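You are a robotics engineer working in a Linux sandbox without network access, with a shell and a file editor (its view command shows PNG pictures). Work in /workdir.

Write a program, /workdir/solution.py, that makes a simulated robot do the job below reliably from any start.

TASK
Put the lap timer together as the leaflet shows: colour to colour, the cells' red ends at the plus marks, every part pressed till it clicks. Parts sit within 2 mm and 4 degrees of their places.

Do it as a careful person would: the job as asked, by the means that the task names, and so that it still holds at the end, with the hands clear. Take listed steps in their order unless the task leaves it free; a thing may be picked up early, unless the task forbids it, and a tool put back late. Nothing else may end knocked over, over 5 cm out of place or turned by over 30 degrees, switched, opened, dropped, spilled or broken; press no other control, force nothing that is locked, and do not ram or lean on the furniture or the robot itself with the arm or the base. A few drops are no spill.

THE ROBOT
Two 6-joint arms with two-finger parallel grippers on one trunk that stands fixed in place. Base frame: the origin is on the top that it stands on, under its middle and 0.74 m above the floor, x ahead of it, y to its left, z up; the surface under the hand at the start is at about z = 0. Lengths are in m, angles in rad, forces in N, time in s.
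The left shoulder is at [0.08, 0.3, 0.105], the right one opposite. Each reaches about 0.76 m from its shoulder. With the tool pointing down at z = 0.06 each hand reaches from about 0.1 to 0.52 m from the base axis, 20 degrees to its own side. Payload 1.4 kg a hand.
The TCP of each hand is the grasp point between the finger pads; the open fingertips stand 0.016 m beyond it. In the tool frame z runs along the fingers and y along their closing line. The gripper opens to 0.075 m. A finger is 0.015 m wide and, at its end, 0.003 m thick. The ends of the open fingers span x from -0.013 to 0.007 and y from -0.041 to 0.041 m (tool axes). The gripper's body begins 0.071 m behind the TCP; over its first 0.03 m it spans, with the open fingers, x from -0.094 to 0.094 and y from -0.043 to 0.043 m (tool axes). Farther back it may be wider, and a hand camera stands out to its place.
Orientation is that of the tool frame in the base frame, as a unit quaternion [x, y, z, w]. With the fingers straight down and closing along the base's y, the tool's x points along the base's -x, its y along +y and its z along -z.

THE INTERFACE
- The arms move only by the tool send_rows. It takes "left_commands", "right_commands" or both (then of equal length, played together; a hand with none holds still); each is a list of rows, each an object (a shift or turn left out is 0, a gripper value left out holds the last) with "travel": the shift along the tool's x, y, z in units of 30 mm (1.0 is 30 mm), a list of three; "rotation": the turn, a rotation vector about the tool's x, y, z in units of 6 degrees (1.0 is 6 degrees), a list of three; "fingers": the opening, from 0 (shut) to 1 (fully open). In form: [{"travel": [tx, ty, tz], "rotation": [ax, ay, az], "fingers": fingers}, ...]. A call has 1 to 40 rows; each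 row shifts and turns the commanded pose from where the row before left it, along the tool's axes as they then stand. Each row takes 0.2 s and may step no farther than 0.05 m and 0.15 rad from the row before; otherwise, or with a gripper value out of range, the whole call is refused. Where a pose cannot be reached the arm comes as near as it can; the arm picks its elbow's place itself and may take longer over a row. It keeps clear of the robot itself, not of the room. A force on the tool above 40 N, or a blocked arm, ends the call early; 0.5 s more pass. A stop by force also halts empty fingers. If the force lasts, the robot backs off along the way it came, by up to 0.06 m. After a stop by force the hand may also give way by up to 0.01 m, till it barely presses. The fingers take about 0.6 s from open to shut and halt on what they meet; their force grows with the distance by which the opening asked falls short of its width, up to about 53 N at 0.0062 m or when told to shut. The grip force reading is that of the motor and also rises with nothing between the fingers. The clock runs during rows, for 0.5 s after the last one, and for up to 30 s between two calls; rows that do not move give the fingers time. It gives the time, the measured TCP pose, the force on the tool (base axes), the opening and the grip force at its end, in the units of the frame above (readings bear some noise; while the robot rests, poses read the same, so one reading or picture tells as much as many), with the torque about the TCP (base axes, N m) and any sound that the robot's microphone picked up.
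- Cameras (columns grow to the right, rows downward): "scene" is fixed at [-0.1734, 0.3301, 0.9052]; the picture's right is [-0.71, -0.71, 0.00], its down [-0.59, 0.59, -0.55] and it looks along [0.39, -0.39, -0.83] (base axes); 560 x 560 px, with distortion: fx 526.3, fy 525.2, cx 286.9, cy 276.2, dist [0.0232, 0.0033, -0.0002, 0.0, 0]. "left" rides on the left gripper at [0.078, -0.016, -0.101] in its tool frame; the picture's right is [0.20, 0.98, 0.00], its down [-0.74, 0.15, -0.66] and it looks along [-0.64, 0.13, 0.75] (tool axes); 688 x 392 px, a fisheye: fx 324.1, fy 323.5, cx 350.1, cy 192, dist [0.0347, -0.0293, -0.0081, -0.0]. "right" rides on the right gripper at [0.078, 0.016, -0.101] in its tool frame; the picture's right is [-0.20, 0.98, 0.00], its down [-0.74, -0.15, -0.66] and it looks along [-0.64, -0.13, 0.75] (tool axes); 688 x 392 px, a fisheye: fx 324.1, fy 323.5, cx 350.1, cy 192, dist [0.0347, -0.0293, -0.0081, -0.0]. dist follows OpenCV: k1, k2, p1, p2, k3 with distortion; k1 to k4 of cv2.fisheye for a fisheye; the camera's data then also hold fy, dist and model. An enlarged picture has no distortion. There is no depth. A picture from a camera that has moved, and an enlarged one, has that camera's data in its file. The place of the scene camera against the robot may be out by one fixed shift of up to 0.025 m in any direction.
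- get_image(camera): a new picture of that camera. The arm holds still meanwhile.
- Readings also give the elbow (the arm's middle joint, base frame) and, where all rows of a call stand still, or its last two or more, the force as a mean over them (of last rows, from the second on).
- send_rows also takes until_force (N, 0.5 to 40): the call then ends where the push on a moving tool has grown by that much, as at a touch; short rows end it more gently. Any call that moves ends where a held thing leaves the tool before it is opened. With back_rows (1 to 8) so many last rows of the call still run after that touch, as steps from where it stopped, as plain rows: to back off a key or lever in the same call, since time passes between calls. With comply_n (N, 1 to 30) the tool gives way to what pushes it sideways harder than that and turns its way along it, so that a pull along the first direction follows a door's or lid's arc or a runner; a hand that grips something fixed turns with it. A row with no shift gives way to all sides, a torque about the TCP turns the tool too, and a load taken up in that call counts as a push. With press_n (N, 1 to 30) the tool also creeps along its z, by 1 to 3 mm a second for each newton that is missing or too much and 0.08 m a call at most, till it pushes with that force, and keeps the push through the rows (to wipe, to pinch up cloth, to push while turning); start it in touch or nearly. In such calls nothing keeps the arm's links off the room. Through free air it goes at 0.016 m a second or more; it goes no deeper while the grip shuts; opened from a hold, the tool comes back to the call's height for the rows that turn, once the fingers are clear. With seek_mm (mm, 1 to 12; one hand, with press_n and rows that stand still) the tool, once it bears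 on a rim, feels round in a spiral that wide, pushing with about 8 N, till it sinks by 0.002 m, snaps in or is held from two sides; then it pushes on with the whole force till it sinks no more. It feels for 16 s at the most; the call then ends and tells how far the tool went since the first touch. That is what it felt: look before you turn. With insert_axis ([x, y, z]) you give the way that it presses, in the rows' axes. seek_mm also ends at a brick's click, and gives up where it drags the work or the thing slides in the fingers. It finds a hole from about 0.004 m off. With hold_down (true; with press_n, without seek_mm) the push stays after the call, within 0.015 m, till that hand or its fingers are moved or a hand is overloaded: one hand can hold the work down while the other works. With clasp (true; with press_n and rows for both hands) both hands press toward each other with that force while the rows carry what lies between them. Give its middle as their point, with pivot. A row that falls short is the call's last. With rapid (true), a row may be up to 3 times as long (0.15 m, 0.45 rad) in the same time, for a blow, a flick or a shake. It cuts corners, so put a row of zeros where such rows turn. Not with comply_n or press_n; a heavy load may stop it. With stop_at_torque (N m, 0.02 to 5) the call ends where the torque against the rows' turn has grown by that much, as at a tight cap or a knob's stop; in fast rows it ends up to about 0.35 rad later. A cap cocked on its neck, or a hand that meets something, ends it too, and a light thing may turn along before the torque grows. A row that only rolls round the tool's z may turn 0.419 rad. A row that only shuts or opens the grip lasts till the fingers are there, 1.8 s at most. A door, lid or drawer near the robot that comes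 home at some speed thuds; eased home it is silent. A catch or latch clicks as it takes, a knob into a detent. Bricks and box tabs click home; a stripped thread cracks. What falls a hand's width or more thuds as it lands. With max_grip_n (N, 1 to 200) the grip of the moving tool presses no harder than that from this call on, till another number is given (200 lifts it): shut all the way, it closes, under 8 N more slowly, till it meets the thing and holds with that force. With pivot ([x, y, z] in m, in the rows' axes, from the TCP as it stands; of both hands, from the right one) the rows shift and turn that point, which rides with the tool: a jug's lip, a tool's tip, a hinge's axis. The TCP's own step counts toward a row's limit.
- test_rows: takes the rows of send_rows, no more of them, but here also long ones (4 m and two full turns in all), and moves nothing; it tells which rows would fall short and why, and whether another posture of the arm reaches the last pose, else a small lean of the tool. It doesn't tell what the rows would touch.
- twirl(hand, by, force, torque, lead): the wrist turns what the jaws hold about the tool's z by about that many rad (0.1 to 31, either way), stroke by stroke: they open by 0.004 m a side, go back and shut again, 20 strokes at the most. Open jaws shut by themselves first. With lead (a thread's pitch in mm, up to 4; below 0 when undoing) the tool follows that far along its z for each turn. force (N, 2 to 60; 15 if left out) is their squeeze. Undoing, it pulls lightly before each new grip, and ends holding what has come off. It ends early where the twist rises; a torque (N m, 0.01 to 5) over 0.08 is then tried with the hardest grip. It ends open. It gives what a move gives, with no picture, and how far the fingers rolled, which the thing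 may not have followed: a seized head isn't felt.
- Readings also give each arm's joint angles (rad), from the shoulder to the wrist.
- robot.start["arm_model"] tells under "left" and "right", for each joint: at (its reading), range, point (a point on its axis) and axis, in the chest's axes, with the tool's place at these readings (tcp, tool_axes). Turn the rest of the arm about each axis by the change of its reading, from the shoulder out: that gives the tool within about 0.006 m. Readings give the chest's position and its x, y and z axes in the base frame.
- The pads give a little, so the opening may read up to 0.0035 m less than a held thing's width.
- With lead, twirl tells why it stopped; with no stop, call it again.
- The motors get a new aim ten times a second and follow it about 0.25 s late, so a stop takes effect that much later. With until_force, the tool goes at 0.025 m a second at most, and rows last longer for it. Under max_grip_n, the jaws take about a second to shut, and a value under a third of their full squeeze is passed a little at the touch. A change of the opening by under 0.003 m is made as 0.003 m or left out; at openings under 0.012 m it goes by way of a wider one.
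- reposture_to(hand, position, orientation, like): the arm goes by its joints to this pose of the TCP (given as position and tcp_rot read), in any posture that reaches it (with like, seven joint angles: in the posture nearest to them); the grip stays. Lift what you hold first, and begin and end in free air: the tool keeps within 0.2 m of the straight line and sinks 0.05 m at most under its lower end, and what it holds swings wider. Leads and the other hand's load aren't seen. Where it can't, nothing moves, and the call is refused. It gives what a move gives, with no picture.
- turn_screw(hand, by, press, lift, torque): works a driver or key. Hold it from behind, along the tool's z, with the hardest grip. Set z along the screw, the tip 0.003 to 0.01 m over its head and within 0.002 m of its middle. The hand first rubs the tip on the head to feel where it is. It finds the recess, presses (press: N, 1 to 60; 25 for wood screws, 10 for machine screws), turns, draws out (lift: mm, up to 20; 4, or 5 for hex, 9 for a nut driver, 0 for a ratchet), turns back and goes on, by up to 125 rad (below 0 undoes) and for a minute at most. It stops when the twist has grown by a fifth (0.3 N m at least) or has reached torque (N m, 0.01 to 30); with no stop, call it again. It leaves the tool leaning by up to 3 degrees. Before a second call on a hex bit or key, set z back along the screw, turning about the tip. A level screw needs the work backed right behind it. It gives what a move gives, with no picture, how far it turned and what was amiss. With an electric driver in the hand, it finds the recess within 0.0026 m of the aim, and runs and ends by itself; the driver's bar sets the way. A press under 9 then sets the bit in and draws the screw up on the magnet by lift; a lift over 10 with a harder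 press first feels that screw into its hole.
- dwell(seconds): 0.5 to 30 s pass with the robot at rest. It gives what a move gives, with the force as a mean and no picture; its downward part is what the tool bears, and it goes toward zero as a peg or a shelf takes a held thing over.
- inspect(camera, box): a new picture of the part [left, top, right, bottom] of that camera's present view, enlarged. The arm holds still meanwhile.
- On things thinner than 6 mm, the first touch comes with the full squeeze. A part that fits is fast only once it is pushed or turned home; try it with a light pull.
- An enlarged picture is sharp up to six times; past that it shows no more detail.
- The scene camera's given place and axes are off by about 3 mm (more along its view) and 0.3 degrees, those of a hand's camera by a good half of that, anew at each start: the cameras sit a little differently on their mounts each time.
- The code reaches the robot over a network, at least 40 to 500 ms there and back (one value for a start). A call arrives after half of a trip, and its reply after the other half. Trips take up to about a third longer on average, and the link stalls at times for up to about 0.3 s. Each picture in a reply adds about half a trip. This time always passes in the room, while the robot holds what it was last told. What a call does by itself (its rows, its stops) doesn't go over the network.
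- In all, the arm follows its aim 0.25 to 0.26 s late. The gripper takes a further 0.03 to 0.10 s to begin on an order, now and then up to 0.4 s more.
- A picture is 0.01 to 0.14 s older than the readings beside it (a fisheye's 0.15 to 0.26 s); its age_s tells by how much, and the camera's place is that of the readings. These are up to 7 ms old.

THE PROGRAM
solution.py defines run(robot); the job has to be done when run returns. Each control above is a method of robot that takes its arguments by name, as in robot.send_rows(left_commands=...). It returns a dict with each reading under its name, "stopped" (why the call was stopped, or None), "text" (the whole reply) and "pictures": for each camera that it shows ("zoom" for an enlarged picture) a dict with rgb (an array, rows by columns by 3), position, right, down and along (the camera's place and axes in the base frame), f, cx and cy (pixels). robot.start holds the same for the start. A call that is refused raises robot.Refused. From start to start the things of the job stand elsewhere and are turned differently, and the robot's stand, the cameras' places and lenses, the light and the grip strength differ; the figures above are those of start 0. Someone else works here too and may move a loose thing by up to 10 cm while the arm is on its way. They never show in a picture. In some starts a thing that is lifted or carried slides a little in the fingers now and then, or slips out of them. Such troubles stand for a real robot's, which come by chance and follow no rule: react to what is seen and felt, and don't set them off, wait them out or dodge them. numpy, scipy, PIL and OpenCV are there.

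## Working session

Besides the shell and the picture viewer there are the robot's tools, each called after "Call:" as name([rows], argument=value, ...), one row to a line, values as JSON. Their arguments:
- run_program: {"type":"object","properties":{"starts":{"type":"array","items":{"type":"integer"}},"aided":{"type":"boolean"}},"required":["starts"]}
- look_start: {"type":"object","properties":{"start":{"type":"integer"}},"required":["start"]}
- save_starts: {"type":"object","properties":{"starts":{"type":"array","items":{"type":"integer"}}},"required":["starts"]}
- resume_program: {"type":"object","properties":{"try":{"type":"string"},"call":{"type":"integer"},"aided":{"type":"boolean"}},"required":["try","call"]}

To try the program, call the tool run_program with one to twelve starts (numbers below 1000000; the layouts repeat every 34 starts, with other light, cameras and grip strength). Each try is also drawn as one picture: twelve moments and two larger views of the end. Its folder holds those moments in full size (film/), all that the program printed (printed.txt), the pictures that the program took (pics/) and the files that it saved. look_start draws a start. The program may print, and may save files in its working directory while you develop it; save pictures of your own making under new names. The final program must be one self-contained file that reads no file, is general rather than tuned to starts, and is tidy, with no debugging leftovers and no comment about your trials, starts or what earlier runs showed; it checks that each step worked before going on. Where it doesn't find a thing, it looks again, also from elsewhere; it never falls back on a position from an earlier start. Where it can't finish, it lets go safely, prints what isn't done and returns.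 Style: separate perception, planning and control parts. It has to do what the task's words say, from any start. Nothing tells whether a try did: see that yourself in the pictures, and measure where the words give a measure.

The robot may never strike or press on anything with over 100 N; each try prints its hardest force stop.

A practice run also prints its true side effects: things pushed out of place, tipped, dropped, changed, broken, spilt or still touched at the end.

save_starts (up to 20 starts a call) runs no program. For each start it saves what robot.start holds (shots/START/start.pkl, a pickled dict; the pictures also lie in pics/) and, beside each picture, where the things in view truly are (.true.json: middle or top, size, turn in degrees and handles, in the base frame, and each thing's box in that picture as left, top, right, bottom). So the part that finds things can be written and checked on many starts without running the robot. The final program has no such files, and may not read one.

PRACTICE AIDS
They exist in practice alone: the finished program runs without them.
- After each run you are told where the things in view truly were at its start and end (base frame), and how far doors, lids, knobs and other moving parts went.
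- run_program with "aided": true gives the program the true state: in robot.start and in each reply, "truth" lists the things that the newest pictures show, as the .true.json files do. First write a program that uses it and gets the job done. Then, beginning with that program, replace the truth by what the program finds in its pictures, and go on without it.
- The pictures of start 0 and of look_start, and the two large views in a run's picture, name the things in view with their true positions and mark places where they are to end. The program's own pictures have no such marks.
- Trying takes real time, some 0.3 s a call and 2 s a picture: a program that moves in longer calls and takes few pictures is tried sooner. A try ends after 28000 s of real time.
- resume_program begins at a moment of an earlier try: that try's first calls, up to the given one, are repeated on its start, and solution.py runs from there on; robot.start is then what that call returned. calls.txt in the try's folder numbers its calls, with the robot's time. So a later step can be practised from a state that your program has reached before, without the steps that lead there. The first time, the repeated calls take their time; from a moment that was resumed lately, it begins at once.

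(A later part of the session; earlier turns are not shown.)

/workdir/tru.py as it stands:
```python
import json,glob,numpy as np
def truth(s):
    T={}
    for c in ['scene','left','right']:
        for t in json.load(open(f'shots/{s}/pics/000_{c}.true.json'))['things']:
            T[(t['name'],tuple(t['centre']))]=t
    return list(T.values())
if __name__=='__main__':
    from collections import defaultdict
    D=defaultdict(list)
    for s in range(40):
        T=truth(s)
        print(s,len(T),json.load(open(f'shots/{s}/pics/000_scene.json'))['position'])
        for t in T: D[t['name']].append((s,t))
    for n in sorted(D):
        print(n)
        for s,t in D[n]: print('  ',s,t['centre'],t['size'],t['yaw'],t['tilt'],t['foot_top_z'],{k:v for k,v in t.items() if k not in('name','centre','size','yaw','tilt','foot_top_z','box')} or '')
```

```bash
cd /workdir; ls runs/004_start9 runs/004_start9/*/; cut -c1-900 runs/004_start9/printed.txt | head -80; cat runs/004_start9/calls.txt
```

```text
runs/004_start9:
calls.txt
film
film.png
pics
printed.txt
solution.py

runs/004_start9/film/:
00_0s.png
01_0s.png
02_0s.png
03_0s.png
04_0s.png
05_0s.png
06_4s.png
07_4s.png
08_4s.png
09_4s.png
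10_4s.png
11_4s.png

runs/004_start9/pics/:
000_left.json
000_left.png
000_right.json
000_right.png
000_scene.json
000_scene.png
001_zoom.json
001_zoom.png
002_zoom.json
002_zoom.png
003_zoom.json
003_zoom.png
004_zoom.json
004_zoom.png
005_zoom.json
005_zoom.png
006_zoom.json
006_zoom.png
007_zoom.json
007_zoom.png
008_zoom.json
008_zoom.png
011_left.json
011_left.png
['Refused', 'start']
[{'name': 'red receiver', 'centre': [0.428, 0.011, 0.011], 'size': [0.022, 0.034, 0.042], 'yaw': -83.0, 'tilt': 90, 'foot_top_z': [0.0, 0.022]}, {'name': 'yellow receiver', 'centre': [0.209, 0.431, 0.011], 'size': [0.022, 0.034, 0.042], 'yaw': 2.0, 'tilt': 90, 'foot_top_z': [0.0, 0.022]}, {'name': 'green receiver', 'centre': [0.302, 0.355, 0.011], 'size': [0.022, 0.034, 0.042], 'yaw': -138.0, 'tilt': 90, 'foot_top_z': [0.0, 0.022]}, {'name': 'blue receiver', 'centre': [0.272, 0.231, 0.011], 'size': [0.022, 0.034, 0.042], 'yaw': -121.0, 'tilt': 90, 'foot_top_z': [0.0, 0.022]}, {'name': 'purple cell', 'centre': [0.17, -0.218, 0.009], 'size': [0.065, 0.018, 0.018], 'yaw': -17.0, 'tilt': 0, 'foot_top_z': [0.0, 0.018]}, {'name': 'purple cell', 'centre': [0.166, -0.053, 0.013], 'size': [0.065, 0.018, 0.018], 'yaw': -79.0, 'tilt': 5, 'foot_top_z': [0.003, 0.023]}, {'name': 'processor module', '
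leaf1 1.6646373271942139 5.65 times; it has an f, cx and cy of its own {'position': array([-0.0832,  0.0065,  0.6051]), 'right': array([ 0.0846, -0.9964,  0.    ]), 'down': array([-0.8744, -0.0743, -0.4794]), 'along': array([ 0.4777,  0.0406, -0.8776]), 'f': 1548.0, 'cx': 570.2, 'cy': 1262.7, 'age_s': 0.053, 'rgb': (560, 560, 3)} ['stopped', 'text', '5.65 times; it has an f, cx and cy of its own', 'truth', 'pictures']
leaf2 1.4517388343811035 5.64 times; it has an f, cx and cy of its own {'position': array([-0.0832,  0.0065,  0.6051]), 'right': array([ 0.0846, -0.9964,  0.    ]), 'down': array([-0.8744, -0.0743, -0.4794]), 'along': array([ 0.4777,  0.0406, -0.8776]), 'f': 1546.7, 'cx': 38.6, 'cy': 1234.9, 'age_s': 0.025, 'rgb': (560, 560, 3)} ['stopped', 'text', '5.64 times; it has an f, cx and cy of its own', 'truth', 'pictures']
leaf3 1.5691919326782227 5.62 times; it has an f, cx and cy of its own {'position': array([-0.0832,  0.0065,  0.6051]), 'right': array([ 0.0846, -0.9964,  0.    ]), 'down': array([-0.8744, -0.0743, -0.4794]), 'along': array([ 0.4777,  0.0406, -0.8776]), 'f': 1541.8, 'cx': 542.4, 'cy': 901.7, 'age_s': 0.031, 'rgb': (560, 560, 3)} ['stopped', 'text', '5.62 times; it has an f, cx and cy of its own', 'truth', 'pictures']
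leaf4 1.2570040225982666 5.62 times; it has an f, cx and cy of its own {'position': array([-0.0832,  0.0065,  0.6051]), 'right': array([ 0.0846, -0.9964,  0.    ]), 'down': array([-0.8744, -0.0743, -0.4794]), 'along': array([ 0.4777,  0.0406, -0.8776]), 'f': 1539.3, 'cx': 94.7, 'cy': 901.0, 'age_s': 0.037, 'rgb': (560, 560, 3)} ['stopped', 'text', '5.62 times; it has an f, cx and cy of its own', 'truth', 'pictures']
base 1.4882256984710693 5.59 times; it has an f, cx and cy of its own {'position': array([-0.0832,  0.0065,  0.6051]), 'right': array([ 0.0846, -0.9964,  0.    ]), 'down': array([-0.8744, -0.0743, -0.4794]), 'along': array([ 0.4777,  0.0406, -0.8776]), 'f': 1533.2, 'cx': 262.6, 'cy': 342.5, 'age_s': 0.046, 'rgb': (560, 560, 3)} ['stopped', 'text', '5.59 times; it has an f, cx and cy of its own', 'truth', 'pictures']
lid 1.5505955219268799 5.62 times; it has an f, cx and cy of its own {'position': array([-0.0832,  0.0065,  0.6051]), 'right': array([ 0.0846, -0.9964,  0.    ]), 'down': array([-0.8744, -0.0743, -0.4794]), 'along': array([ 0.4777,  0.0406, -0.8776]), 'f': 1539.3, 'cx': -322.8, 'cy': 594.3, 'age_s': 0.032, 'rgb': (560, 560, 3)} ['stopped', 'text', '5.62 times; it has an f, cx and cy of its own', 'truth', 'pictures']
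parts 1.579432487487793 4.67 times; it has an f, cx and cy of its own {'position': array([-0.0832,  0.0065,  0.6051]), 'right': array([ 0.0846, -0.9964,  0.    ]), 'down': array([-0.8744, -0.0743, -0.4794]), 'along': array([ 0.4777,  0.0406, -0.8776]), 'f': 1279.6, 'cx': 752.2, 'cy': 378.5, 'age_s': 0.051, 'rgb': (560, 560, 3)} ['stopped', 'text', '4.67 times; it has an f, cx and cy of its own', 'truth', 'pictures']
parts2 1.6941602230072021 4.03 times; it has an f, cx and cy of its own {'position': array([-0.0832,  0.0065,  0.6051]), 'right': array([ 0.0846, -0.9964,  0.    ]), 'down': array([-0.8744, -0.0743, -0.4794]), 'along': array([ 0.4777,  0.0406, -0.8776]), 'f': 1105.0, 'cx': -52.8, 'cy': 184.0, 'age_s': 0.027, 'rgb': (560, 560, 3)} ['stopped', 'text', '4.03 times; it has an f, cx and cy of its own', 'truth', 'pictures']
0.8909051418304443 time_s: 2.6
left_position: [0.3962, 0.2981, 0.1539]
left_tcp_rot: [-0.001, 1.0, -0.002, 0.0]
left_ft_force: [1.1, 0.3, 0.7]
left_wrist_torque: [0.03, 0.0, -0.01]
left_gripper_width: 0.075
left_gripper_force: 0.1
left_joint angles: [0.003, 0.442, 0.0, 1.168, 1.531, 1.567, 0.005]
left_elbow: [0.1931, 0.2999, 0.3439]
left hand out of reach, approached as far as the arm can: row 1 (row 1: joint 4 at its end (1 is at the shoulder); short by 0.008 m and 0.0 rad)
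right_position: [0.3981, -0.2981, 0.131]
right_tcp_rot: [0.0, 1.0, 0.0, 0.002]
right_ft_force: [0.3, 0.1, 0.8]
right_wrist_torque: [-0.02, -0.01, 0.0]
right_gripper_width: 0.075
right_gripper_force: 0.0
right_joint angles: [0.005, 0.433, 0.0, 1.272, 1.435, 1.571, 0.005]
right_elbow: [0.1909, -0.299, 0.345]
left joints allow a turn about the tool's z of: [2.094, -2.094]
chest position: [-0.0001, -0.0, 0.1051]
chest axes: [[1.0, 0.0, 0.0], [0.0, 1.0, 0.0], [0.0, 0.0, 1.0]]
head pan, tilt: [0.086, 1.072] [] ['stopped', 'text', 'time_s', 'left_position', 'left_tcp_rot', 'left_ft_force', 'left_wrist_torque', 'left_gripper_width', 'left_gripper_force', 'left_joint angles', 'left_elbow', 'left hand out of reach, approached as far as the arm can', 'right_position', 'right_tcp_rot', 'right_ft_force', 'right_wrist_torque', 'right_gripper_width', 'right_gripper_force', 'right_joint angles', 'right_elbow', "left joints allow a turn about the tool's z of", 'chest position', 'chest axes', 'head pan, tilt', 'truth', 'pictures']
{'stopped': None, 'text': 'left hand would fall short: row 1 (row 1: joint 4 at its end (1 is at the shoulder); short by 0.295 m and 0.0 rad; no clear posture reaches the last pose from here)', 'left hand would fall short': 'row 1 (row 1: joint 4 at its end (1 is at the shoulder); short by 0.295 m and 0.0 rad; no clear posture reaches the last pose from here)', 'truth': [{'name': 'red receiver', 'centre': [0.428, 0.011, 0.011], 'size': [0.022, 0.034, 0.042], 'yaw': -83.0, 'tilt': 90, 'foot_top_z': [0.0, 0.022]}, {'name': 'yellow receiver', 'centre': [0.209, 0.431, 0.011], 'size': [0.022, 0.034, 0.042], 'yaw': 2.0, 'tilt': 90, 'foot_top_z': [0.0, 0.022]}, {'name': 'green receiver', 'centre': [0.302, 0.355, 0.011], 'size': [0.022, 0.034, 0.042], 'yaw': -138.0, 'tilt':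 90, 'foot_top_z': [0.0, 0.022]}, {'name': 'blue receiver', 'centre': [0.272, 0.231, 0.011], 'size': [0.022, 0.034, 0.042], 
taken ['left']
time_s: 4.1
left_position: [0.3962, 0.298, 0.1538]
left_tcp_rot: [-0.001, 1.0, -0.002, 0.0]
left_ft_force: [0.5, 0.1, -0.1]
left_mean force: [-0.07, -0.26, -0.45]
left_wrist_torque: [-0.01, 0.05, 0.02]
left_gripper_width: 0.075
left_gripper_force: 0.0
left_joint angles: [0.003, 0.443, 0.0, 1.168, 1.531, 1.567, 0.005]
left_elbow: [0.1929, 0.299, 0.3441]
right_position: [0.3981, -0.2981, 0.131]
right_tcp_rot: [0.0, 1.0, 0.0, 0.002]
right_ft_force: [-0.6, 0.2, 0.5]
right_mean force: [0.27, 0.01, 0.03]
right_wrist_torque: [0.01, 0.03, 0.0]
right_gripper_width: 0.075
right_gripper_force: 0.1
right_joint angles: [0.005, 0.433, 0.0, 1.272, 1.435, 1.571, 0.005]
right_elbow: [0.1909, -0.299, 0.345]
chest position: [-0.0001, -0.0, 0.1051]
chest axes: [[1.0, 0.0, 0.0], [0.0, 1.0, 0.0], [0.0, 0.0, 1.0]]
head pan, tilt: [0.086, 1.072] []
1 0.1 s inspect
2 0.4 s inspect
3 0.6 s inspect
4 0.9 s inspect
5 1.1 s inspect
6 1.3 s inspect
7 1.5 s inspect
8 1.7 s inspect
9 2.6 s send_rows
10 2.8 s test_rows
11 2.9 s get_image
12 4.1 s dwell
```

```bash
cd /workdir; cat > mont.py <<'E'
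import sys,cv2,numpy as np
def mont(files,out,cols=2,scale=1.0):
    ims=[cv2.imread(f) if isinstance(f,str) else f for f in files]
    ims=[cv2.resize(i,None,fx=scale,fy=scale,interpolation=cv2.INTER_AREA if scale<1 else cv2.INTER_CUBIC) for i in ims]
    h=max(i.shape[0] for i in ims);w=max(i.shape[1] for i in ims)
    rows=(len(ims)+cols-1)//cols
    M=np.zeros((rows*h,cols*w,3),np.uint8)
    for k,i in enumerate(ims):
        M[k//cols*h:k//cols*h+i.shape[0],k%cols*w:k%cols*w+i.shape[1]]=i
    cv2.imwrite(out,M)
if __name__=='__main__':
    mont(sys.argv[4:],sys.argv[1],int(sys.argv[2]),float(sys.argv[3]))
E
P=runs/004_start9/pics; python3 mont.py v/a.png 2 1.3 $P/00[1-4]_zoom.png; python3 mont.py v/b.png 2 1.3 $P/00[5-8]_zoom.png
```

```text
(no output)
```

View /workdir/v/a.png

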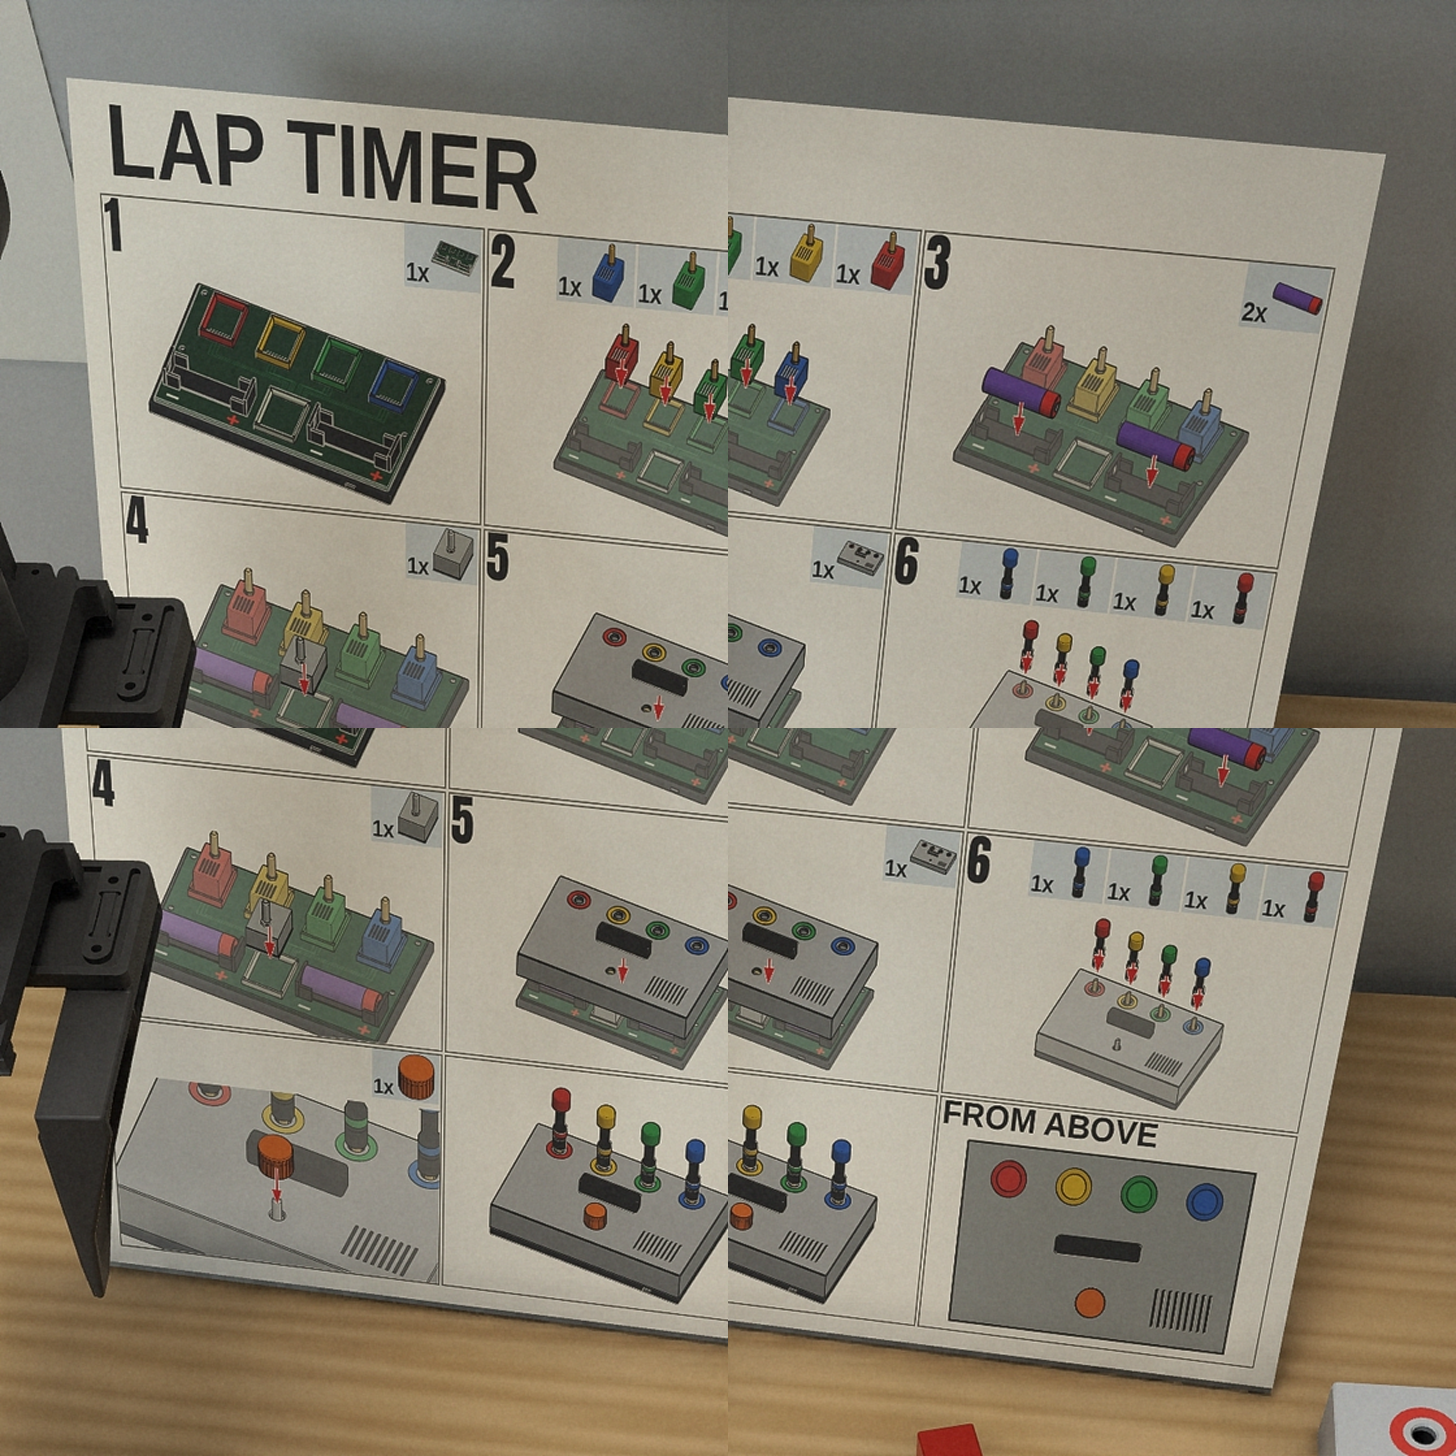

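View /workdir/v/b.png

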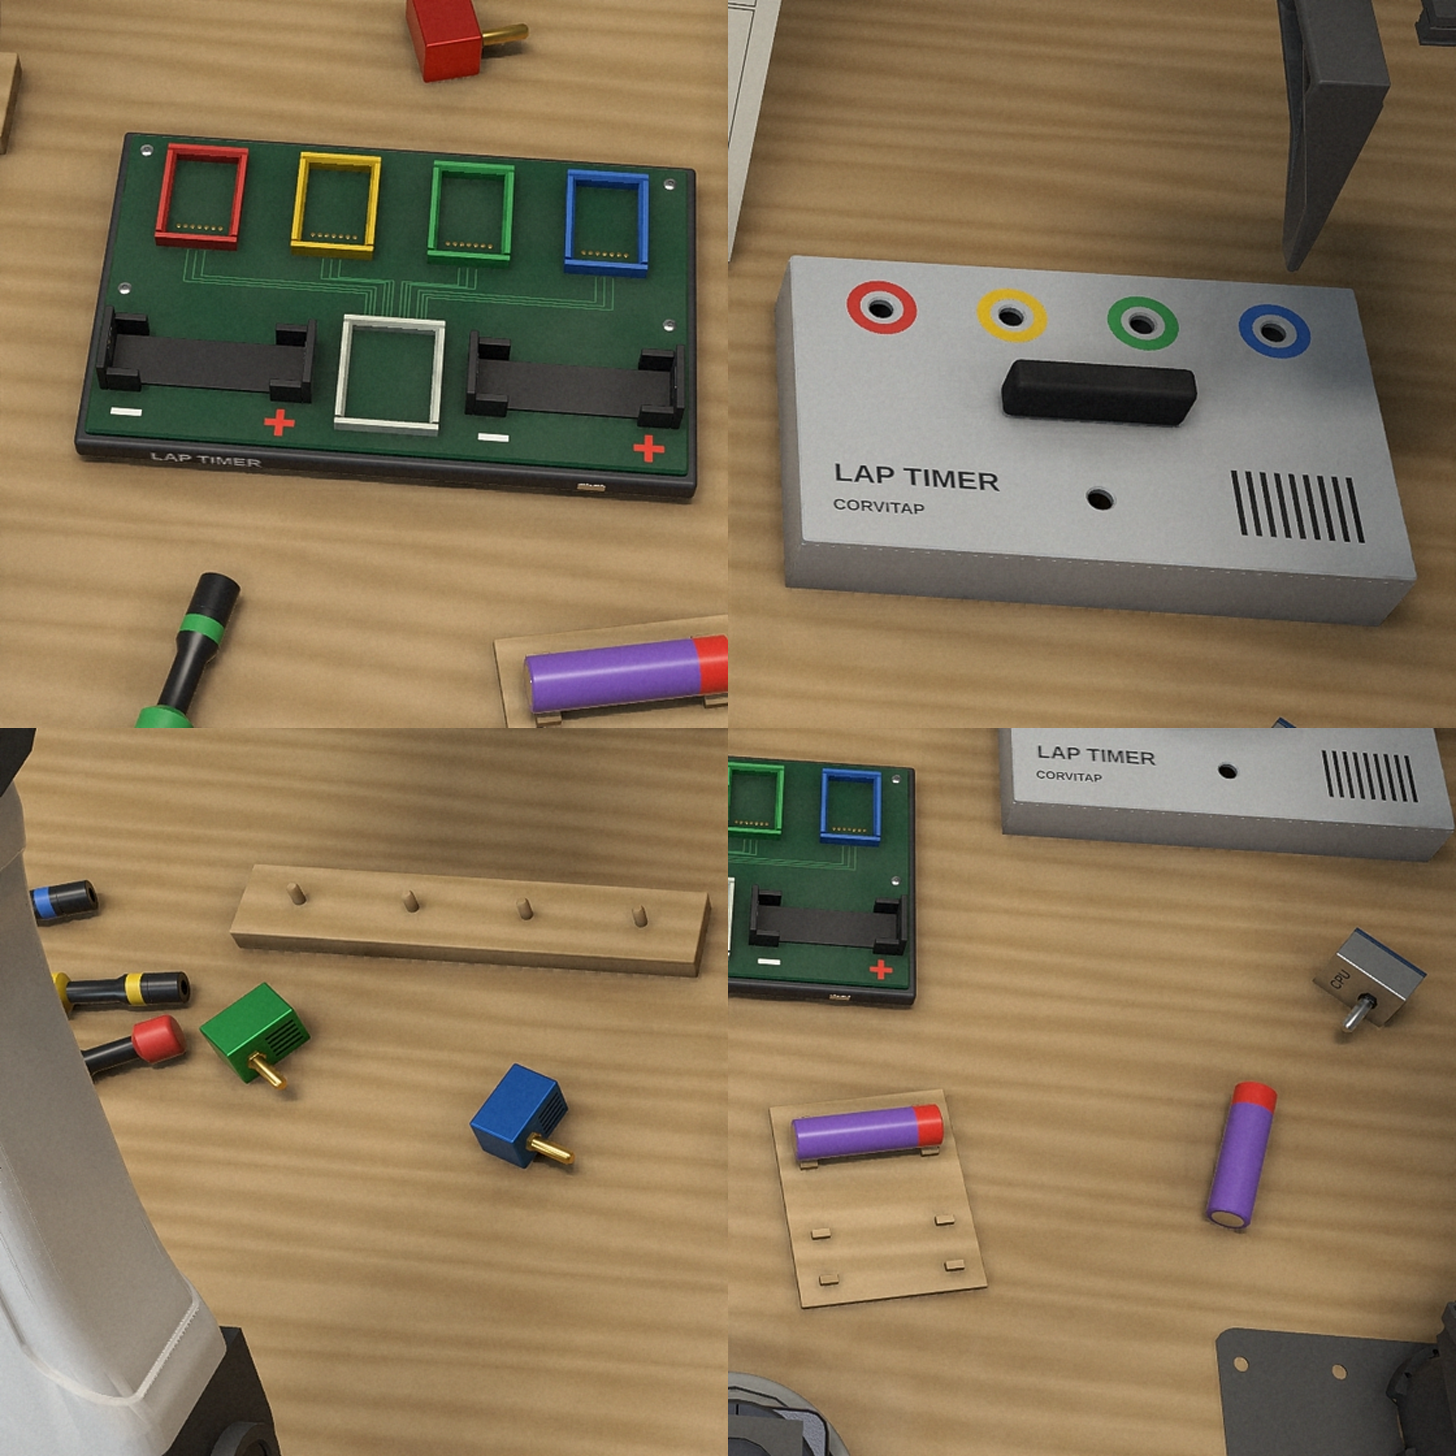

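```bash
cd /workdir; cat > solution.py <<'E'
import time, os, numpy as np, cv2, pickle
def run(robot):
    print(os.getcwd(), os.listdir('.'), os.path.exists('/workdir/tru.py'), time.time())
    def S(**k):
        t=time.time()
        r=robot.send_rows(**k)
        print('%.2f'%(time.time()-t),r['time_s'],r['right_position'],r['right_tcp_rot'],r['right_joint angles'],r['right_ft_force'],r['stopped'])
        return r
    S(right_commands=[{'travel':[0,0,0]}])
    S(right_commands=[{'travel':[0,0,0]}])
    S(right_commands=[{'travel':[0,0,0]}])
    S(right_commands=[{'travel':[1,0,0]}]*3)
    S(right_commands=[{'travel':[0,0,0]}])
    S(right_commands=[{'travel':[0,0,0]}])
    S(right_commands=[{'travel':[0,0,1]}]*1)
    S(right_commands=[{'travel':[0,0,0]}])
    for d in ([0,1/30,0],[0,-1/30,0],[1/30,0,0],[-1/30,0,0],[0,0,1/30],[0,0,-1/30]):
        print(d)
        for i in range(8): S(right_commands=[{'travel':d}])
    S(right_commands=[{'travel':[0,0,0]}]*40)
    S(right_commands=[{'rotation':[0,0,1]}]*15)
    robot.inspect(camera='scene',box=[350,40,510,280])
    S(right_commands=[{'rotation':[0,0,-1],'fingers':0}]*15)
    robot.inspect(camera='scene',box=[350,40,510,280])
    t=time.time();robot.get_image(camera='right');print(time.time()-t)
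    t=time.time();r=robot.inspect(camera='right',box=[200,50,500,350]);print(time.time()-t, r['text'],{k:(v.shape if k=='rgb' else v) for k,v in r['pictures']['zoom'].items()})
    t=time.time();r=robot.inspect(camera='right',box=[0,0,688,392]);print(time.time()-t, r['text'],{k:(v.shape if k=='rgb' else v) for k,v in r['pictures']['zoom'].items()})
    t=time.time();r=robot.inspect(camera='right',box=[20,20,220,134]);print(time.time()-t, r['text'],{k:(v.shape if k=='rgb' else v) for k,v in r['pictures']['zoom'].items()})
    t=time.time();r=robot.inspect(camera='right',box=[300,150,400,207]);print(time.time()-t, r['text'],{k:(v.shape if k=='rgb' else v) for k,v in r['pictures']['zoom'].items()})
    print(time.time())
E
```

```text
(no output)
```

Call:
run_program(starts=[9,1])

```text
start 9: the program ran to its end; ended at 66 s after 66 calls; force stops 0; side effects: none; picture: runs/005_start9/film.png
truly, at the start (base frame, m): red receiver middle [0.428, 0.011, 0.011], turned -83.0 degrees; yellow receiver middle [0.209, 0.431, 0.011], turned 2.0 degrees; green receiver middle [0.302, 0.355, 0.011], turned -138.0 degrees; blue receiver middle [0.272, 0.231, 0.011], turned -121.0 degrees; purple cell middle [0.17, -0.218, 0.009], turned -17.0 degrees; purple cell middle [0.166, -0.053, 0.013], turned -79.0 degrees; processor module middle [0.252, -0.277, 0.014], turned 142.0 degrees; grey timer lid middle [0.403, -0.225, 0.024], turned -90.0 degrees; red stub aerial middle [0.292, 0.426, 0.008], turned -162.0 degrees; yellow stub aerial middle [0.327, 0.436, 0.008], turned -162.0 degrees; green stub aerial middle [0.157, 0.088, 0.008], turned -95.0 degrees; blue stub aerial middle [0.368, 0.492, 0.008], turned -69.0 degrees; orange menu knob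 middle [0.436, -0.395, 0.008], turned 155.0 degrees; peg block middle [0.38, 0.285, 0.011], turned -90.0 degrees; leaflet middle [0.601, 0.099, 0.133], turned -95.0 degrees; timer base middle [0.3, 0.03, 0.016], turned -90.0 degrees
truly, at the end (base frame, m): red receiver middle [0.428, 0.011, 0.011], turned -83.0 degrees; yellow receiver middle [0.209, 0.431, 0.011], turned 2.0 degrees; green receiver middle [0.302, 0.355, 0.011], turned -138.0 degrees; blue receiver middle [0.272, 0.231, 0.011], turned -121.0 degrees; purple cell middle [0.17, -0.218, 0.009], turned -17.0 degrees; purple cell middle [0.166, -0.053, 0.013], turned -79.0 degrees; processor module middle [0.252, -0.277, 0.014], turned 142.0 degrees; grey timer lid middle [0.403, -0.225, 0.024], turned -90.0 degrees; red stub aerial middle [0.292, 0.426, 0.008], turned -162.0 degrees; yellow stub aerial middle [0.327, 0.436, 0.008], turned -162.0 degrees; green stub aerial middle [0.157, 0.088, 0.008], turned -95.0 degrees; blue stub aerial middle [0.368, 0.492, 0.008], turned -69.0 degrees; orange menu knob middle [0.436, -0.395, 0.008], turned 155.0 degrees; peg block middle [0.38, 0.285, 0.011], turned -90.0 degrees; leaflet middle [0.601, 0.099, 0.133], turned -95.0 degrees; timer base middle [0.3, 0.03, 0.016], turned -90.0 degrees
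1, 0.0] None
0.82 43.7 [0.3089, -0.2978, 0.0959] [0.0, 1.0, 0.0, 0.003] [0.007, 0.08, 0.0, 1.855, 1.199, 1.571, 0.007] [-0.2, -0.5, -0.8] None
0.78 44.5 [0.3084, -0.2988, 0.0969] [0.001, 1.0, 0.0, 0.003] [0.003, 0.08, 0.0, 1.854, 1.203, 1.571, 0.005] [0.5, 0.9, -1.2] None
0.77 45.4 [0.309, -0.2984, 0.0979] [0.0, 1.0, 0.0, 0.003] [0.005, 0.08, 0.0, 1.848, 1.208, 1.571, 0.005] [-1.1, -0.8, -0.5] None
0.77 46.2 [0.3086, -0.2984, 0.0985] [0.0, 1.0, 0.0, 0.002] [0.005, 0.08, 0.0, 1.847, 1.211, 1.571, 0.005] [0.3, -0.1, -0.5] None
1.46 47.1 [0.3087, -0.2983, 0.0994] [0.0, 1.0, 0.0, 0.002] [0.005, 0.08, 0.0, 1.845, 1.213, 1.571, 0.005] [-0.3, 0.2, -0.2] None
0.80 47.9 [0.3089, -0.2982, 0.1008] [0.0, 1.0, 0.0, 0.002] [0.005, 0.08, 0.0, 1.838, 1.22, 1.571, 0.005] [-1.4, -1.1, -0.5] None
6.39 56.6 [0.3092, -0.2983, 0.1009] [0.0, 1.0, 0.0, 0.003] [0.005, 0.08, 0.0, 1.836, 1.22, 1.571, 0.005] [0.0, 0.0, -0.8] None
4.11 60.3 [0.3093, -0.2982, 0.1008] [0.706, 0.708, 0.001, 0.002] [-0.168, -0.07, 0.0, 1.99, 1.22, 1.571, 1.4] [1.3, -0.9, 0.0] None
3.07 64.2 [0.3077, -0.2983, 0.1008] [0.004, 1.0, 0.001, 0.002] [0.005, 0.077, 0.0, 1.841, 1.22, 1.569, 0.01] [0.5, -1.4, -0.4] None
3.1414482593536377
2.964909553527832 1.96 times; it has an f, cx and cy of its own {'position': array([ 0.23  , -0.282 ,  0.2011]), 'right': array([0.2097, 0.9778, 0.0014]), 'down': array([ 0.7366, -0.159 ,  0.6574]), 'along': array([ 0.643 , -0.1369, -0.7536]), 'f': 635.3, 'cx': 344.1, 'cy': 322.6, 'age_s': 0.236, 'rgb': (688, 688, 3)}
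3.1819825172424316 0.49 times; it has an f, cx and cy of its own {'position': array([ 0.23  , -0.282 ,  0.2011]), 'right': array([0.2097, 0.9778, 0.0014]), 'down': array([ 0.7366, -0.1589,  0.6574]), 'along': array([ 0.643 , -0.1369, -0.7536]), 'f': 160.4, 'cx': 343.9, 'cy': 343.9, 'age_s': 0.242, 'rgb': (688, 688, 3)}
2.8001859188079834 1.09 times; it has an f, cx and cy of its own {'position': array([ 0.23  , -0.282 ,  0.2011]), 'right': array([0.2097, 0.9778, 0.0014]), 'down': array([ 0.7366, -0.1589,  0.6574]), 'along': array([ 0.643 , -0.1369, -0.7536]), 'f': 352.2, 'cx': 755.0, 'cy': 755.0, 'age_s': 0.247, 'rgb': (688, 688, 3)}
2.902336835861206 6.80 times; it has an f, cx and cy of its own {'position': array([ 0.23  , -0.282 ,  0.2011]), 'right': array([0.2097, 0.9778, 0.0014]), 'down': array([ 0.7366, -0.1589,  0.6574]), 'along': array([ 0.643 , -0.1369, -0.7536]), 'f': 2203.0, 'cx': 344.4, 'cy': 436.9, 'age_s': 0.243, 'rgb': (688, 688, 3)}
1798186909.726446

start 1: the program ran to its end; ended at 64 s after 66 calls; force stops 0; side effects: none; picture: runs/005_start1/film.png
truly, at the start (base frame, m): red receiver middle [0.431, 0.301, 0.011], turned -2.0 degrees; yellow receiver middle [0.139, 0.11, 0.011], turned -30.0 degrees; green receiver middle [0.424, 0.411, 0.011], turned -63.0 degrees; blue receiver middle [0.374, 0.328, 0.011], turned 152.0 degrees; purple cell middle [0.022, -0.135, 0.009], turned -74.0 degrees; purple cell middle [0.254, -0.213, 0.009], turned -110.0 degrees; processor module middle [0.157, -0.241, 0.014], turned -2.0 degrees; grey timer lid middle [0.422, -0.24, 0.024], turned 147.0 degrees; red stub aerial middle [0.279, 0.398, 0.008], turned 120.0 degrees; yellow stub aerial middle [0.264, 0.278, 0.008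], turned -174.0 degrees; green stub aerial middle [0.326, 0.277, 0.02], turned -88.0 degrees; blue stub aerial middle [0.428, 0.236, 0.008], turned 91.0 degrees; orange menu knob middle [0.26, -0.353, 0.008], turned -137.0 degrees; peg block middle [0.33, 0.335, 0.011], turned -90.0 degrees; leaflet middle [0.559, 0.12, 0.133], turned -90.0 degrees; timer base middle [0.25, 0.08, 0.016], turned -90.0 degrees
truly, at the end (base frame, m): red receiver middle [0.431, 0.301, 0.011], turned -2.0 degrees; yellow receiver middle [0.139, 0.11, 0.011], turned -30.0 degrees; green receiver middle [0.424, 0.411, 0.011], turned -63.0 degrees; blue receiver middle [0.374, 0.328, 0.011], turned 152.0 degrees; purple cell middle [0.022, -0.135, 0.009], turned -74.0 degrees; purple cell middle [0.254, -0.213, 0.009], turned -110.0 degrees; processor module middle [0.157, -0.241, 0.014], turned -2.0 degrees; grey timer lid middle [0.422, -0.24, 0.024], turned 147.0 degrees; red stub aerial middle [0.279, 0.398, 0.008], turned 120.0 degrees; yellow stub aerial middle [0.264, 0.278, 0.008], turned -174.0 degrees; green stub aerial middle [0.326, 0.277, 0.02], turned -88.0 degrees; blue stub aerial middle [0.428, 0.236, 0.008], turned 91.0 degrees; orange menu knob middle [0.26, -0.353, 0.008], turned -137.0 degrees; peg block middle [0.33, 0.335, 0.011], turned -90.0 degrees; cell rest middle [0.207, -0.11, 0.004], turned -90.0 degrees; leaflet middle [0.559, 0.12, 0.133], turned -90.0 degrees
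7, -0.2983, 0.0955] [0.002, 1.0, 0.001, 0.0] [0.005, 0.082, 0.0, 1.857, 1.203, 1.569, 0.007] [-0.7, 0.7, -0.4] None
0.74 43.5 [0.3083, -0.2974, 0.0967] [0.001, 1.0, 0.001, 0.001] [0.007, 0.082, 0.0, 1.854, 1.206, 1.569, 0.009] [-0.9, 0.4, -0.1] None
0.77 44.3 [0.3088, -0.2981, 0.0983] [0.001, 1.0, 0.001, 0.002] [0.007, 0.082, 0.0, 1.847, 1.21, 1.569, 0.009] [0.0, -0.3, -0.3] None
0.76 45.1 [0.3082, -0.2979, 0.0986] [0.002, 1.0, 0.001, 0.001] [0.005, 0.08, 0.0, 1.847, 1.213, 1.569, 0.009] [0.5, -0.1, -0.1] None
0.79 45.9 [0.3082, -0.2978, 0.0994] [0.002, 1.0, 0.001, 0.001] [0.005, 0.082, 0.0, 1.843, 1.216, 1.569, 0.009] [-0.4, -0.7, 0.1] None
1.55 46.7 [0.3078, -0.298, 0.0999] [0.002, 1.0, 0.001, 0.0] [0.005, 0.08, 0.0, 1.843, 1.218, 1.569, 0.009] [0.8, -1.0, -0.4] None
6.35 55.3 [0.308, -0.298, 0.1] [0.002, 1.0, 0.001, 0.001] [0.005, 0.079, 0.0, 1.843, 1.218, 1.569, 0.009] [-0.4, -0.4, -1.1] None
3.76 58.9 [0.309, -0.2979, 0.1014] [0.707, 0.708, -0.001, 0.001] [-0.166, -0.07, 0.0, 1.986, 1.225, 1.573, 1.401] [-0.1, -0.6, -0.2] None
3.02 62.7 [0.3082, -0.2989, 0.1012] [0.004, 1.0, 0.001, 0.002] [0.002, 0.079, 0.0, 1.838, 1.222, 1.569, 0.009] [0.0, 0.0, 0.8] None
2.9395835399627686
3.0476136207580566 1.96 times; it has an f, cx and cy of its own {'position': array([ 0.2308, -0.2823,  0.2017]), 'right': array([0.2098, 0.9778, 0.0012]), 'down': array([ 0.7356, -0.1587,  0.6585]), 'along': array([ 0.6441, -0.1372, -0.7525]), 'f': 635.3, 'cx': 344.1, 'cy': 322.6, 'age_s': 0.169, 'rgb': (688, 688, 3)}
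3.100287437438965 0.49 times; it has an f, cx and cy of its own {'position': array([ 0.2308, -0.2823,  0.2017]), 'right': array([0.2098, 0.9778, 0.0013]), 'down': array([ 0.7356, -0.1587,  0.6586]), 'along': array([ 0.6441, -0.1372, -0.7525]), 'f': 160.4, 'cx': 343.9, 'cy': 343.9, 'age_s': 0.16, 'rgb': (688, 688, 3)}
2.7861502170562744 1.09 times; it has an f, cx and cy of its own {'position': array([ 0.2309, -0.2823,  0.2017]), 'right': array([0.2098, 0.9778, 0.0013]), 'down': array([ 0.7356, -0.1586,  0.6586]), 'along': array([ 0.6441, -0.1372, -0.7525]), 'f': 352.2, 'cx': 755.0, 'cy': 755.0, 'age_s': 0.173, 'rgb': (688, 688, 3)}
3.1176211833953857 6.80 times; it has an f, cx and cy of its own {'position': array([ 0.2309, -0.2823,  0.2017]), 'right': array([0.2097, 0.9778, 0.0013]), 'down': array([ 0.7356, -0.1586,  0.6586]), 'along': array([ 0.6441, -0.1372, -0.7525]), 'f': 2203.0, 'cx': 344.4, 'cy': 436.9, 'age_s': 0.164, 'rgb': (688, 688, 3)}
1798186909.263248
```

```bash
cd /workdir; cut -c1-200 runs/005_start9/printed.txt | head -62; head -1 runs/005_start1/printed.txt; ls runs/005_start9/pics; P=runs/005_start9/pics; python3 mont.py v/a.png 3 0.9 $P/0[56]*.png
```

```text
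/workdir/runs/005_start9 ['.link', 'solution.py', 'printed.txt', 'pics'] True 1798186827.9664164
0.81 0.8 [0.3981, -0.2981, 0.131] [0.0, 1.0, 0.0, 0.002] [0.005, 0.433, 0.0, 1.272, 1.435, 1.571, 0.005] [0.4, -0.5, -0.2] None
0.59 1.7 [0.3981, -0.2981, 0.131] [0.0, 1.0, 0.0, 0.002] [0.005, 0.433, 0.0, 1.272, 1.435, 1.571, 0.005] [-0.5, -0.6, -0.2] None
0.68 2.5 [0.3981, -0.2981, 0.131] [0.0, 1.0, 0.0, 0.002] [0.005, 0.433, 0.0, 1.272, 1.435, 1.571, 0.005] [1.6, -0.8, -0.4] None
0.84 3.8 [0.3078, -0.2972, 0.1294] [-0.001, 1.0, 0.0, 0.0] [0.009, 0.073, 0.0, 1.731, 1.337, 1.571, 0.007] [1.1, -0.6, -0.1] None
0.74 4.6 [0.3076, -0.2972, 0.1294] [-0.001, 1.0, 0.0, -0.001] [0.009, 0.073, 0.0, 1.731, 1.339, 1.571, 0.007] [0.6, 0.3, 0.9] None
0.68 5.5 [0.3076, -0.2972, 0.1294] [-0.001, 1.0, 0.0, -0.001] [0.009, 0.073, 0.0, 1.731, 1.339, 1.571, 0.007] [1.3, 1.0, 0.2] None
1.48 6.3 [0.3084, -0.2965, 0.1005] [-0.001, 1.0, 0.0, 0.002] [0.01, 0.079, 0.0, 1.84, 1.22, 1.571, 0.01] [0.0, -0.1, 1.5] None
0.73 7.2 [0.3082, -0.2966, 0.1005] [-0.001, 1.0, 0.0, 0.002] [0.01, 0.079, 0.0, 1.84, 1.22, 1.571, 0.01] [-0.5, -0.4, 0.5] None
[0, 0.03333333333333333, 0]
0.64 8.0 [0.3081, -0.296, 0.1008] [-0.001, 1.0, 0.001, 0.002] [0.014, 0.079, 0.0, 1.84, 1.22, 1.571, 0.012] [-0.3, -1.0, -0.1] None
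0.90 8.9 [0.3081, -0.296, 0.1008] [-0.001, 1.0, 0.001, 0.002] [0.014, 0.079, 0.0, 1.84, 1.22, 1.571, 0.012] [-0.2, -0.2, 0.8] None
0.63 9.7 [0.308, -0.2949, 0.1007] [-0.001, 1.0, 0.001, 0.002] [0.017, 0.079, 0.0, 1.84, 1.22, 1.569, 0.016] [0.7, 0.0, 0.6] None
0.81 10.6 [0.308, -0.2942, 0.1009] [-0.001, 1.0, 0.001, 0.002] [0.019, 0.079, 0.0, 1.84, 1.22, 1.569, 0.019] [0.6, -0.1, 0.6] None
1.37 11.5 [0.308, -0.2942, 0.1009] [-0.001, 1.0, 0.001, 0.002] [0.019, 0.079, 0.0, 1.84, 1.22, 1.569, 0.019] [-1.1, -0.5, 0.6] None
0.63 12.3 [0.3082, -0.2933, 0.1008] [-0.001, 1.0, 0.001, 0.002] [0.023, 0.079, 0.0, 1.84, 1.22, 1.569, 0.021] [0.6, -0.3, 0.4] None
0.94 13.2 [0.3086, -0.2924, 0.1008] [-0.001, 1.0, 0.001, 0.002] [0.026, 0.08, 0.0, 1.838, 1.22, 1.569, 0.024] [-1.0, 0.0, -0.8] None
0.75 14.0 [0.3087, -0.2915, 0.1014] [-0.001, 1.0, 0.001, 0.002] [0.028, 0.08, 0.0, 1.836, 1.223, 1.569, 0.028] [-0.2, 0.0, 0.1] None
[0, -0.03333333333333333, 0]
0.64 14.8 [0.3088, -0.2915, 0.1013] [-0.001, 1.0, 0.001, 0.002] [0.028, 0.08, 0.0, 1.836, 1.222, 1.569, 0.026] [0.1, 0.2, 0.1] None
0.61 15.7 [0.3086, -0.2923, 0.1012] [0.001, 1.0, 0.001, 0.002] [0.024, 0.08, 0.0, 1.836, 1.222, 1.569, 0.026] [-1.2, 0.1, -0.3] None
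1.31 16.6 [0.3086, -0.293, 0.1013] [0.001, 1.0, 0.001, 0.002] [0.023, 0.08, 0.0, 1.836, 1.222, 1.569, 0.024] [-0.6, -0.3, 0.4] None
0.84 17.4 [0.3087, -0.2935, 0.1015] [0.001, 1.0, 0.001, 0.002] [0.021, 0.08, 0.0, 1.836, 1.222, 1.569, 0.023] [0.7, 0.2, -0.5] None
0.79 18.3 [0.3087, -0.2947, 0.1013] [0.002, 1.0, 0.001, 0.002] [0.017, 0.08, 0.0, 1.836, 1.222, 1.569, 0.021] [-0.1, 0.7, 0.7] None
0.82 19.1 [0.3079, -0.2952, 0.1011] [0.002, 1.0, 0.001, 0.001] [0.016, 0.079, 0.0, 1.84, 1.222, 1.571, 0.017] [0.6, 0.6, 0.3] None
0.83 20.0 [0.308, -0.2971, 0.1012] [0.002, 1.0, 0.0, 0.001] [0.01, 0.079, 0.0, 1.838, 1.222, 1.571, 0.012] [0.5, 0.6, 0.0] None
0.76 20.8 [0.3079, -0.298, 0.1009] [0.001, 1.0, 0.0, 0.001] [0.005, 0.079, 0.0, 1.84, 1.222, 1.571, 0.009] [0.0, -0.8, 0.6] None
[0.03333333333333333, 0, 0]
1.38 21.6 [0.307, -0.298, 0.101] [0.001, 1.0, 0.0, 0.001] [0.007, 0.075, 0.0, 1.843, 1.222, 1.571, 0.009] [1.7, 0.2, -0.5] None
0.69 22.5 [0.3059, -0.2978, 0.1007] [0.001, 1.0, 0.0, 0.0] [0.007, 0.072, 0.0, 1.848, 1.222, 1.571, 0.009] [1.1, 0.2, -0.4] None
0.71 23.3 [0.3052, -0.2977, 0.1004] [0.001, 1.0, 0.0, 0.0] [0.007, 0.07, 0.0, 1.85, 1.222, 1.571, 0.009] [1.9, 0.1, 0.6] None
0.81 24.2 [0.3036, -0.2977, 0.1006] [0.001, 1.0, 0.0, -0.001] [0.007, 0.065, 0.0, 1.857, 1.222, 1.571, 0.009] [-0.2, 0.5, 0.1] None
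0.87 25.0 [0.3036, -0.2977, 0.1006] [0.001, 1.0, 0.0, -0.001] [0.007, 0.065, 0.0, 1.857, 1.222, 1.571, 0.009] [0.4, -0.2, 0.6] None
0.69 25.8 [0.3017, -0.2976, 0.1005] [0.001, 1.0, 0.0, -0.001] [0.007, 0.059, 0.0, 1.862, 1.222, 1.571, 0.009] [0.3, -0.1, -0.2] None
1.31 26.7 [0.3011, -0.2978, 0.1011] [0.001, 1.0, 0.0, 0.0] [0.007, 0.054, 0.0, 1.866, 1.222, 1.571, 0.009] [0.6, 0.8, -0.1] None
0.71 27.5 [0.2994, -0.2976, 0.101] [0.001, 1.0, 0.0, 0.0] [0.007, 0.049, 0.0, 1.871, 1.222, 1.571, 0.009] [1.0, 0.2, 0.3] None
[-0.03333333333333333, 0, 0]
0.79 28.4 [0.2995, -0.2976, 0.101] [0.001, 1.0, 0.0, 0.0] [0.007, 0.049, 0.0, 1.871, 1.222, 1.571, 0.009] [-0.5, -0.7, 0.4] None
0.66 29.2 [0.3013, -0.2975, 0.1012] [0.0, 1.0, 0.0, 0.001] [0.009, 0.054, 0.0, 1.864, 1.222, 1.571, 0.009] [-1.8, 0.1, -0.3] None
0.65 30.1 [0.3029, -0.2971, 0.1015] [0.0, 1.0, 0.0, 0.001] [0.009, 0.059, 0.0, 1.859, 1.222, 1.571, 0.009] [-1.3, -0.2, 0.0] None
0.78 30.9 [0.3036, -0.2974, 0.101] [0.0, 1.0, 0.0, 0.001] [0.009, 0.063, 0.0, 1.857, 1.22, 1.571, 0.009] [-0.8, 0.2, 0.1] None
1.43 31.7 [0.305, -0.2974, 0.101] [0.0, 1.0, 0.0, 0.002] [0.009, 0.066, 0.0, 1.852, 1.22, 1.571, 0.009] [-0.2, 0.9, -0.2] None
0.88 32.6 [0.3062, -0.2977, 0.1004] [0.0, 1.0, 0.0, 0.001] [0.007, 0.072, 0.0, 1.848, 1.218, 1.571, 0.007] [-1.5, -0.5, 0.3] None
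0.73 33.4 [0.3072, -0.2977, 0.1004] [0.0, 1.0, 0.0, 0.002] [0.007, 0.075, 0.0, 1.845, 1.218, 1.571, 0.007] [-0.9, -0.1, -0.1] None
0.88 34.3 [0.3082, -0.2976, 0.1003] [0.0, 1.0, 0.0, 0.002] [0.007, 0.079, 0.0, 1.841, 1.218, 1.571, 0.007] [-0.1, -1.2, -0.3] None
[0, 0, 0.03333333333333333]
0.71 35.1 [0.308, -0.2978, 0.0997] [0.0, 1.0, 0.0, 0.002] [0.007, 0.079, 0.0, 1.843, 1.216, 1.571, 0.007] [0.2, -0.1, 1.0] None
0.74 36.0 [0.3084, -0.2977, 0.0992] [0.0, 1.0, 0.0, 0.001] [0.007, 0.08, 0.0, 1.843, 1.215, 1.571, 0.007] [0.0, 0.7, 0.8] None
1.56 36.8 [0.3079, -0.2977, 0.0985] [0.0, 1.0, 0.0, 0.0] [0.007, 0.08, 0.0, 1.847, 1.215, 1.571, 0.007] [0.0, 0.0, 0.4] None
0.76 37.7 [0.3073, -0.2978, 0.0972] [0.0, 1.0, 0.0, 0.0] [0.007, 0.08, 0.0, 1.854, 1.21, 1.571, 0.007] [0.8, -0.2, -0.1] None
0.67 38.5 [0.307, -0.2977, 0.0962] [0.0, 1.0, 0.0, 0.0] [0.007, 0.079, 0.0, 1.859, 1.204, 1.571, 0.007] [0.1, 0.1, -0.4] None
0.77 39.4 [0.3077, -0.2978, 0.0956] [0.0, 1.0, 0.0, 0.002] [0.007, 0.079, 0.0, 1.861, 1.199, 1.571, 0.007] [0.4, -0.3, 0.7] None
0.79 40.3 [0.3075, -0.2976, 0.0947] [0.0, 1.0, 0.0, 0.001] [0.007, 0.079, 0.0, 1.864, 1.197, 1.571, 0.007] [0.1, 0.6, 0.2] None
0.81 41.1 [0.3073, -0.298, 0.0929] [0.0, 1.0, 0.0, 0.001] [0.007, 0.08, 0.0, 1.869, 1.19, 1.571, 0.007] [0.0, 0.3, 0.9] None
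[0, 0, -0.03333333333333333]
1.57 42.0 [0.307, -0.298, 0.0933] [0.0, 1.0, 0.0, 0.0] [0.007, 0.08, 0.0, 1.868, 1.194, 1.571, 0.007] [0.1, 0.5, 0.3] None
0.81 42.8 [0.3082, -0.2977, 0.0949] [0.0, 1.0, 0.0, 0.002] [0.007, 0.08, 0.0, 1.861, 1.197, 1.571, 0.007] [-0.5, -0.1, 0.0] None
0.82 43.7 [0.3089, -0.2978, 0.0959] [0.0, 1.0, 0.0, 0.003] [0.007, 0.08, 0.0, 1.855, 1.199, 1.571, 0.007] [-0.2, -0.5, -0.8] None
0.78 44.5 [0.3084, -0.2988, 0.0969] [0.001, 1.0, 0.0, 0.003] [0.003, 0.08, 0.0, 1.854, 1.203, 1.571, 0.005] [0.5, 0.9, -1.2] None
0.77 45.4 [0.309, -0.2984, 0.0979] [0.0, 1.0, 0.0, 0.003] [0.005, 0.08, 0.0, 1.848, 1.208, 1.571, 0.005] [-1.1, -0.8, -0.5] None
0.77 46.2 [0.3086, -0.2984, 0.0985] [0.0, 1.0, 0.0, 0.002] [0.005, 0.08, 0.0, 1.847, 1.211, 1.571, 0.005] [0.3, -0.1, -0.5] None
1.46 47.1 [0.3087, -0.2983, 0.0994] [0.0, 1.0, 0.0, 0.002] [0.005, 0.08, 0.0, 1.845, 1.213, 1.571, 0.005] [-0.3, 0.2, -0.2] None
/workdir/runs/005_start1 ['.link', 'solution.py', 'printed.txt', 'pics'] True 1798186829.0008008
000_left.json
000_left.png
000_right.json
000_right.png
000_scene.json
000_scene.png
069_zoom.json
069_zoom.png
072_zoom.json
072_zoom.png
073_right.json
073_right.png
074_zoom.json
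074_zoom.png
075_zoom.json
075_zoom.png
076_zoom.json
076_zoom.png
077_zoom.json
077_zoom.png
```

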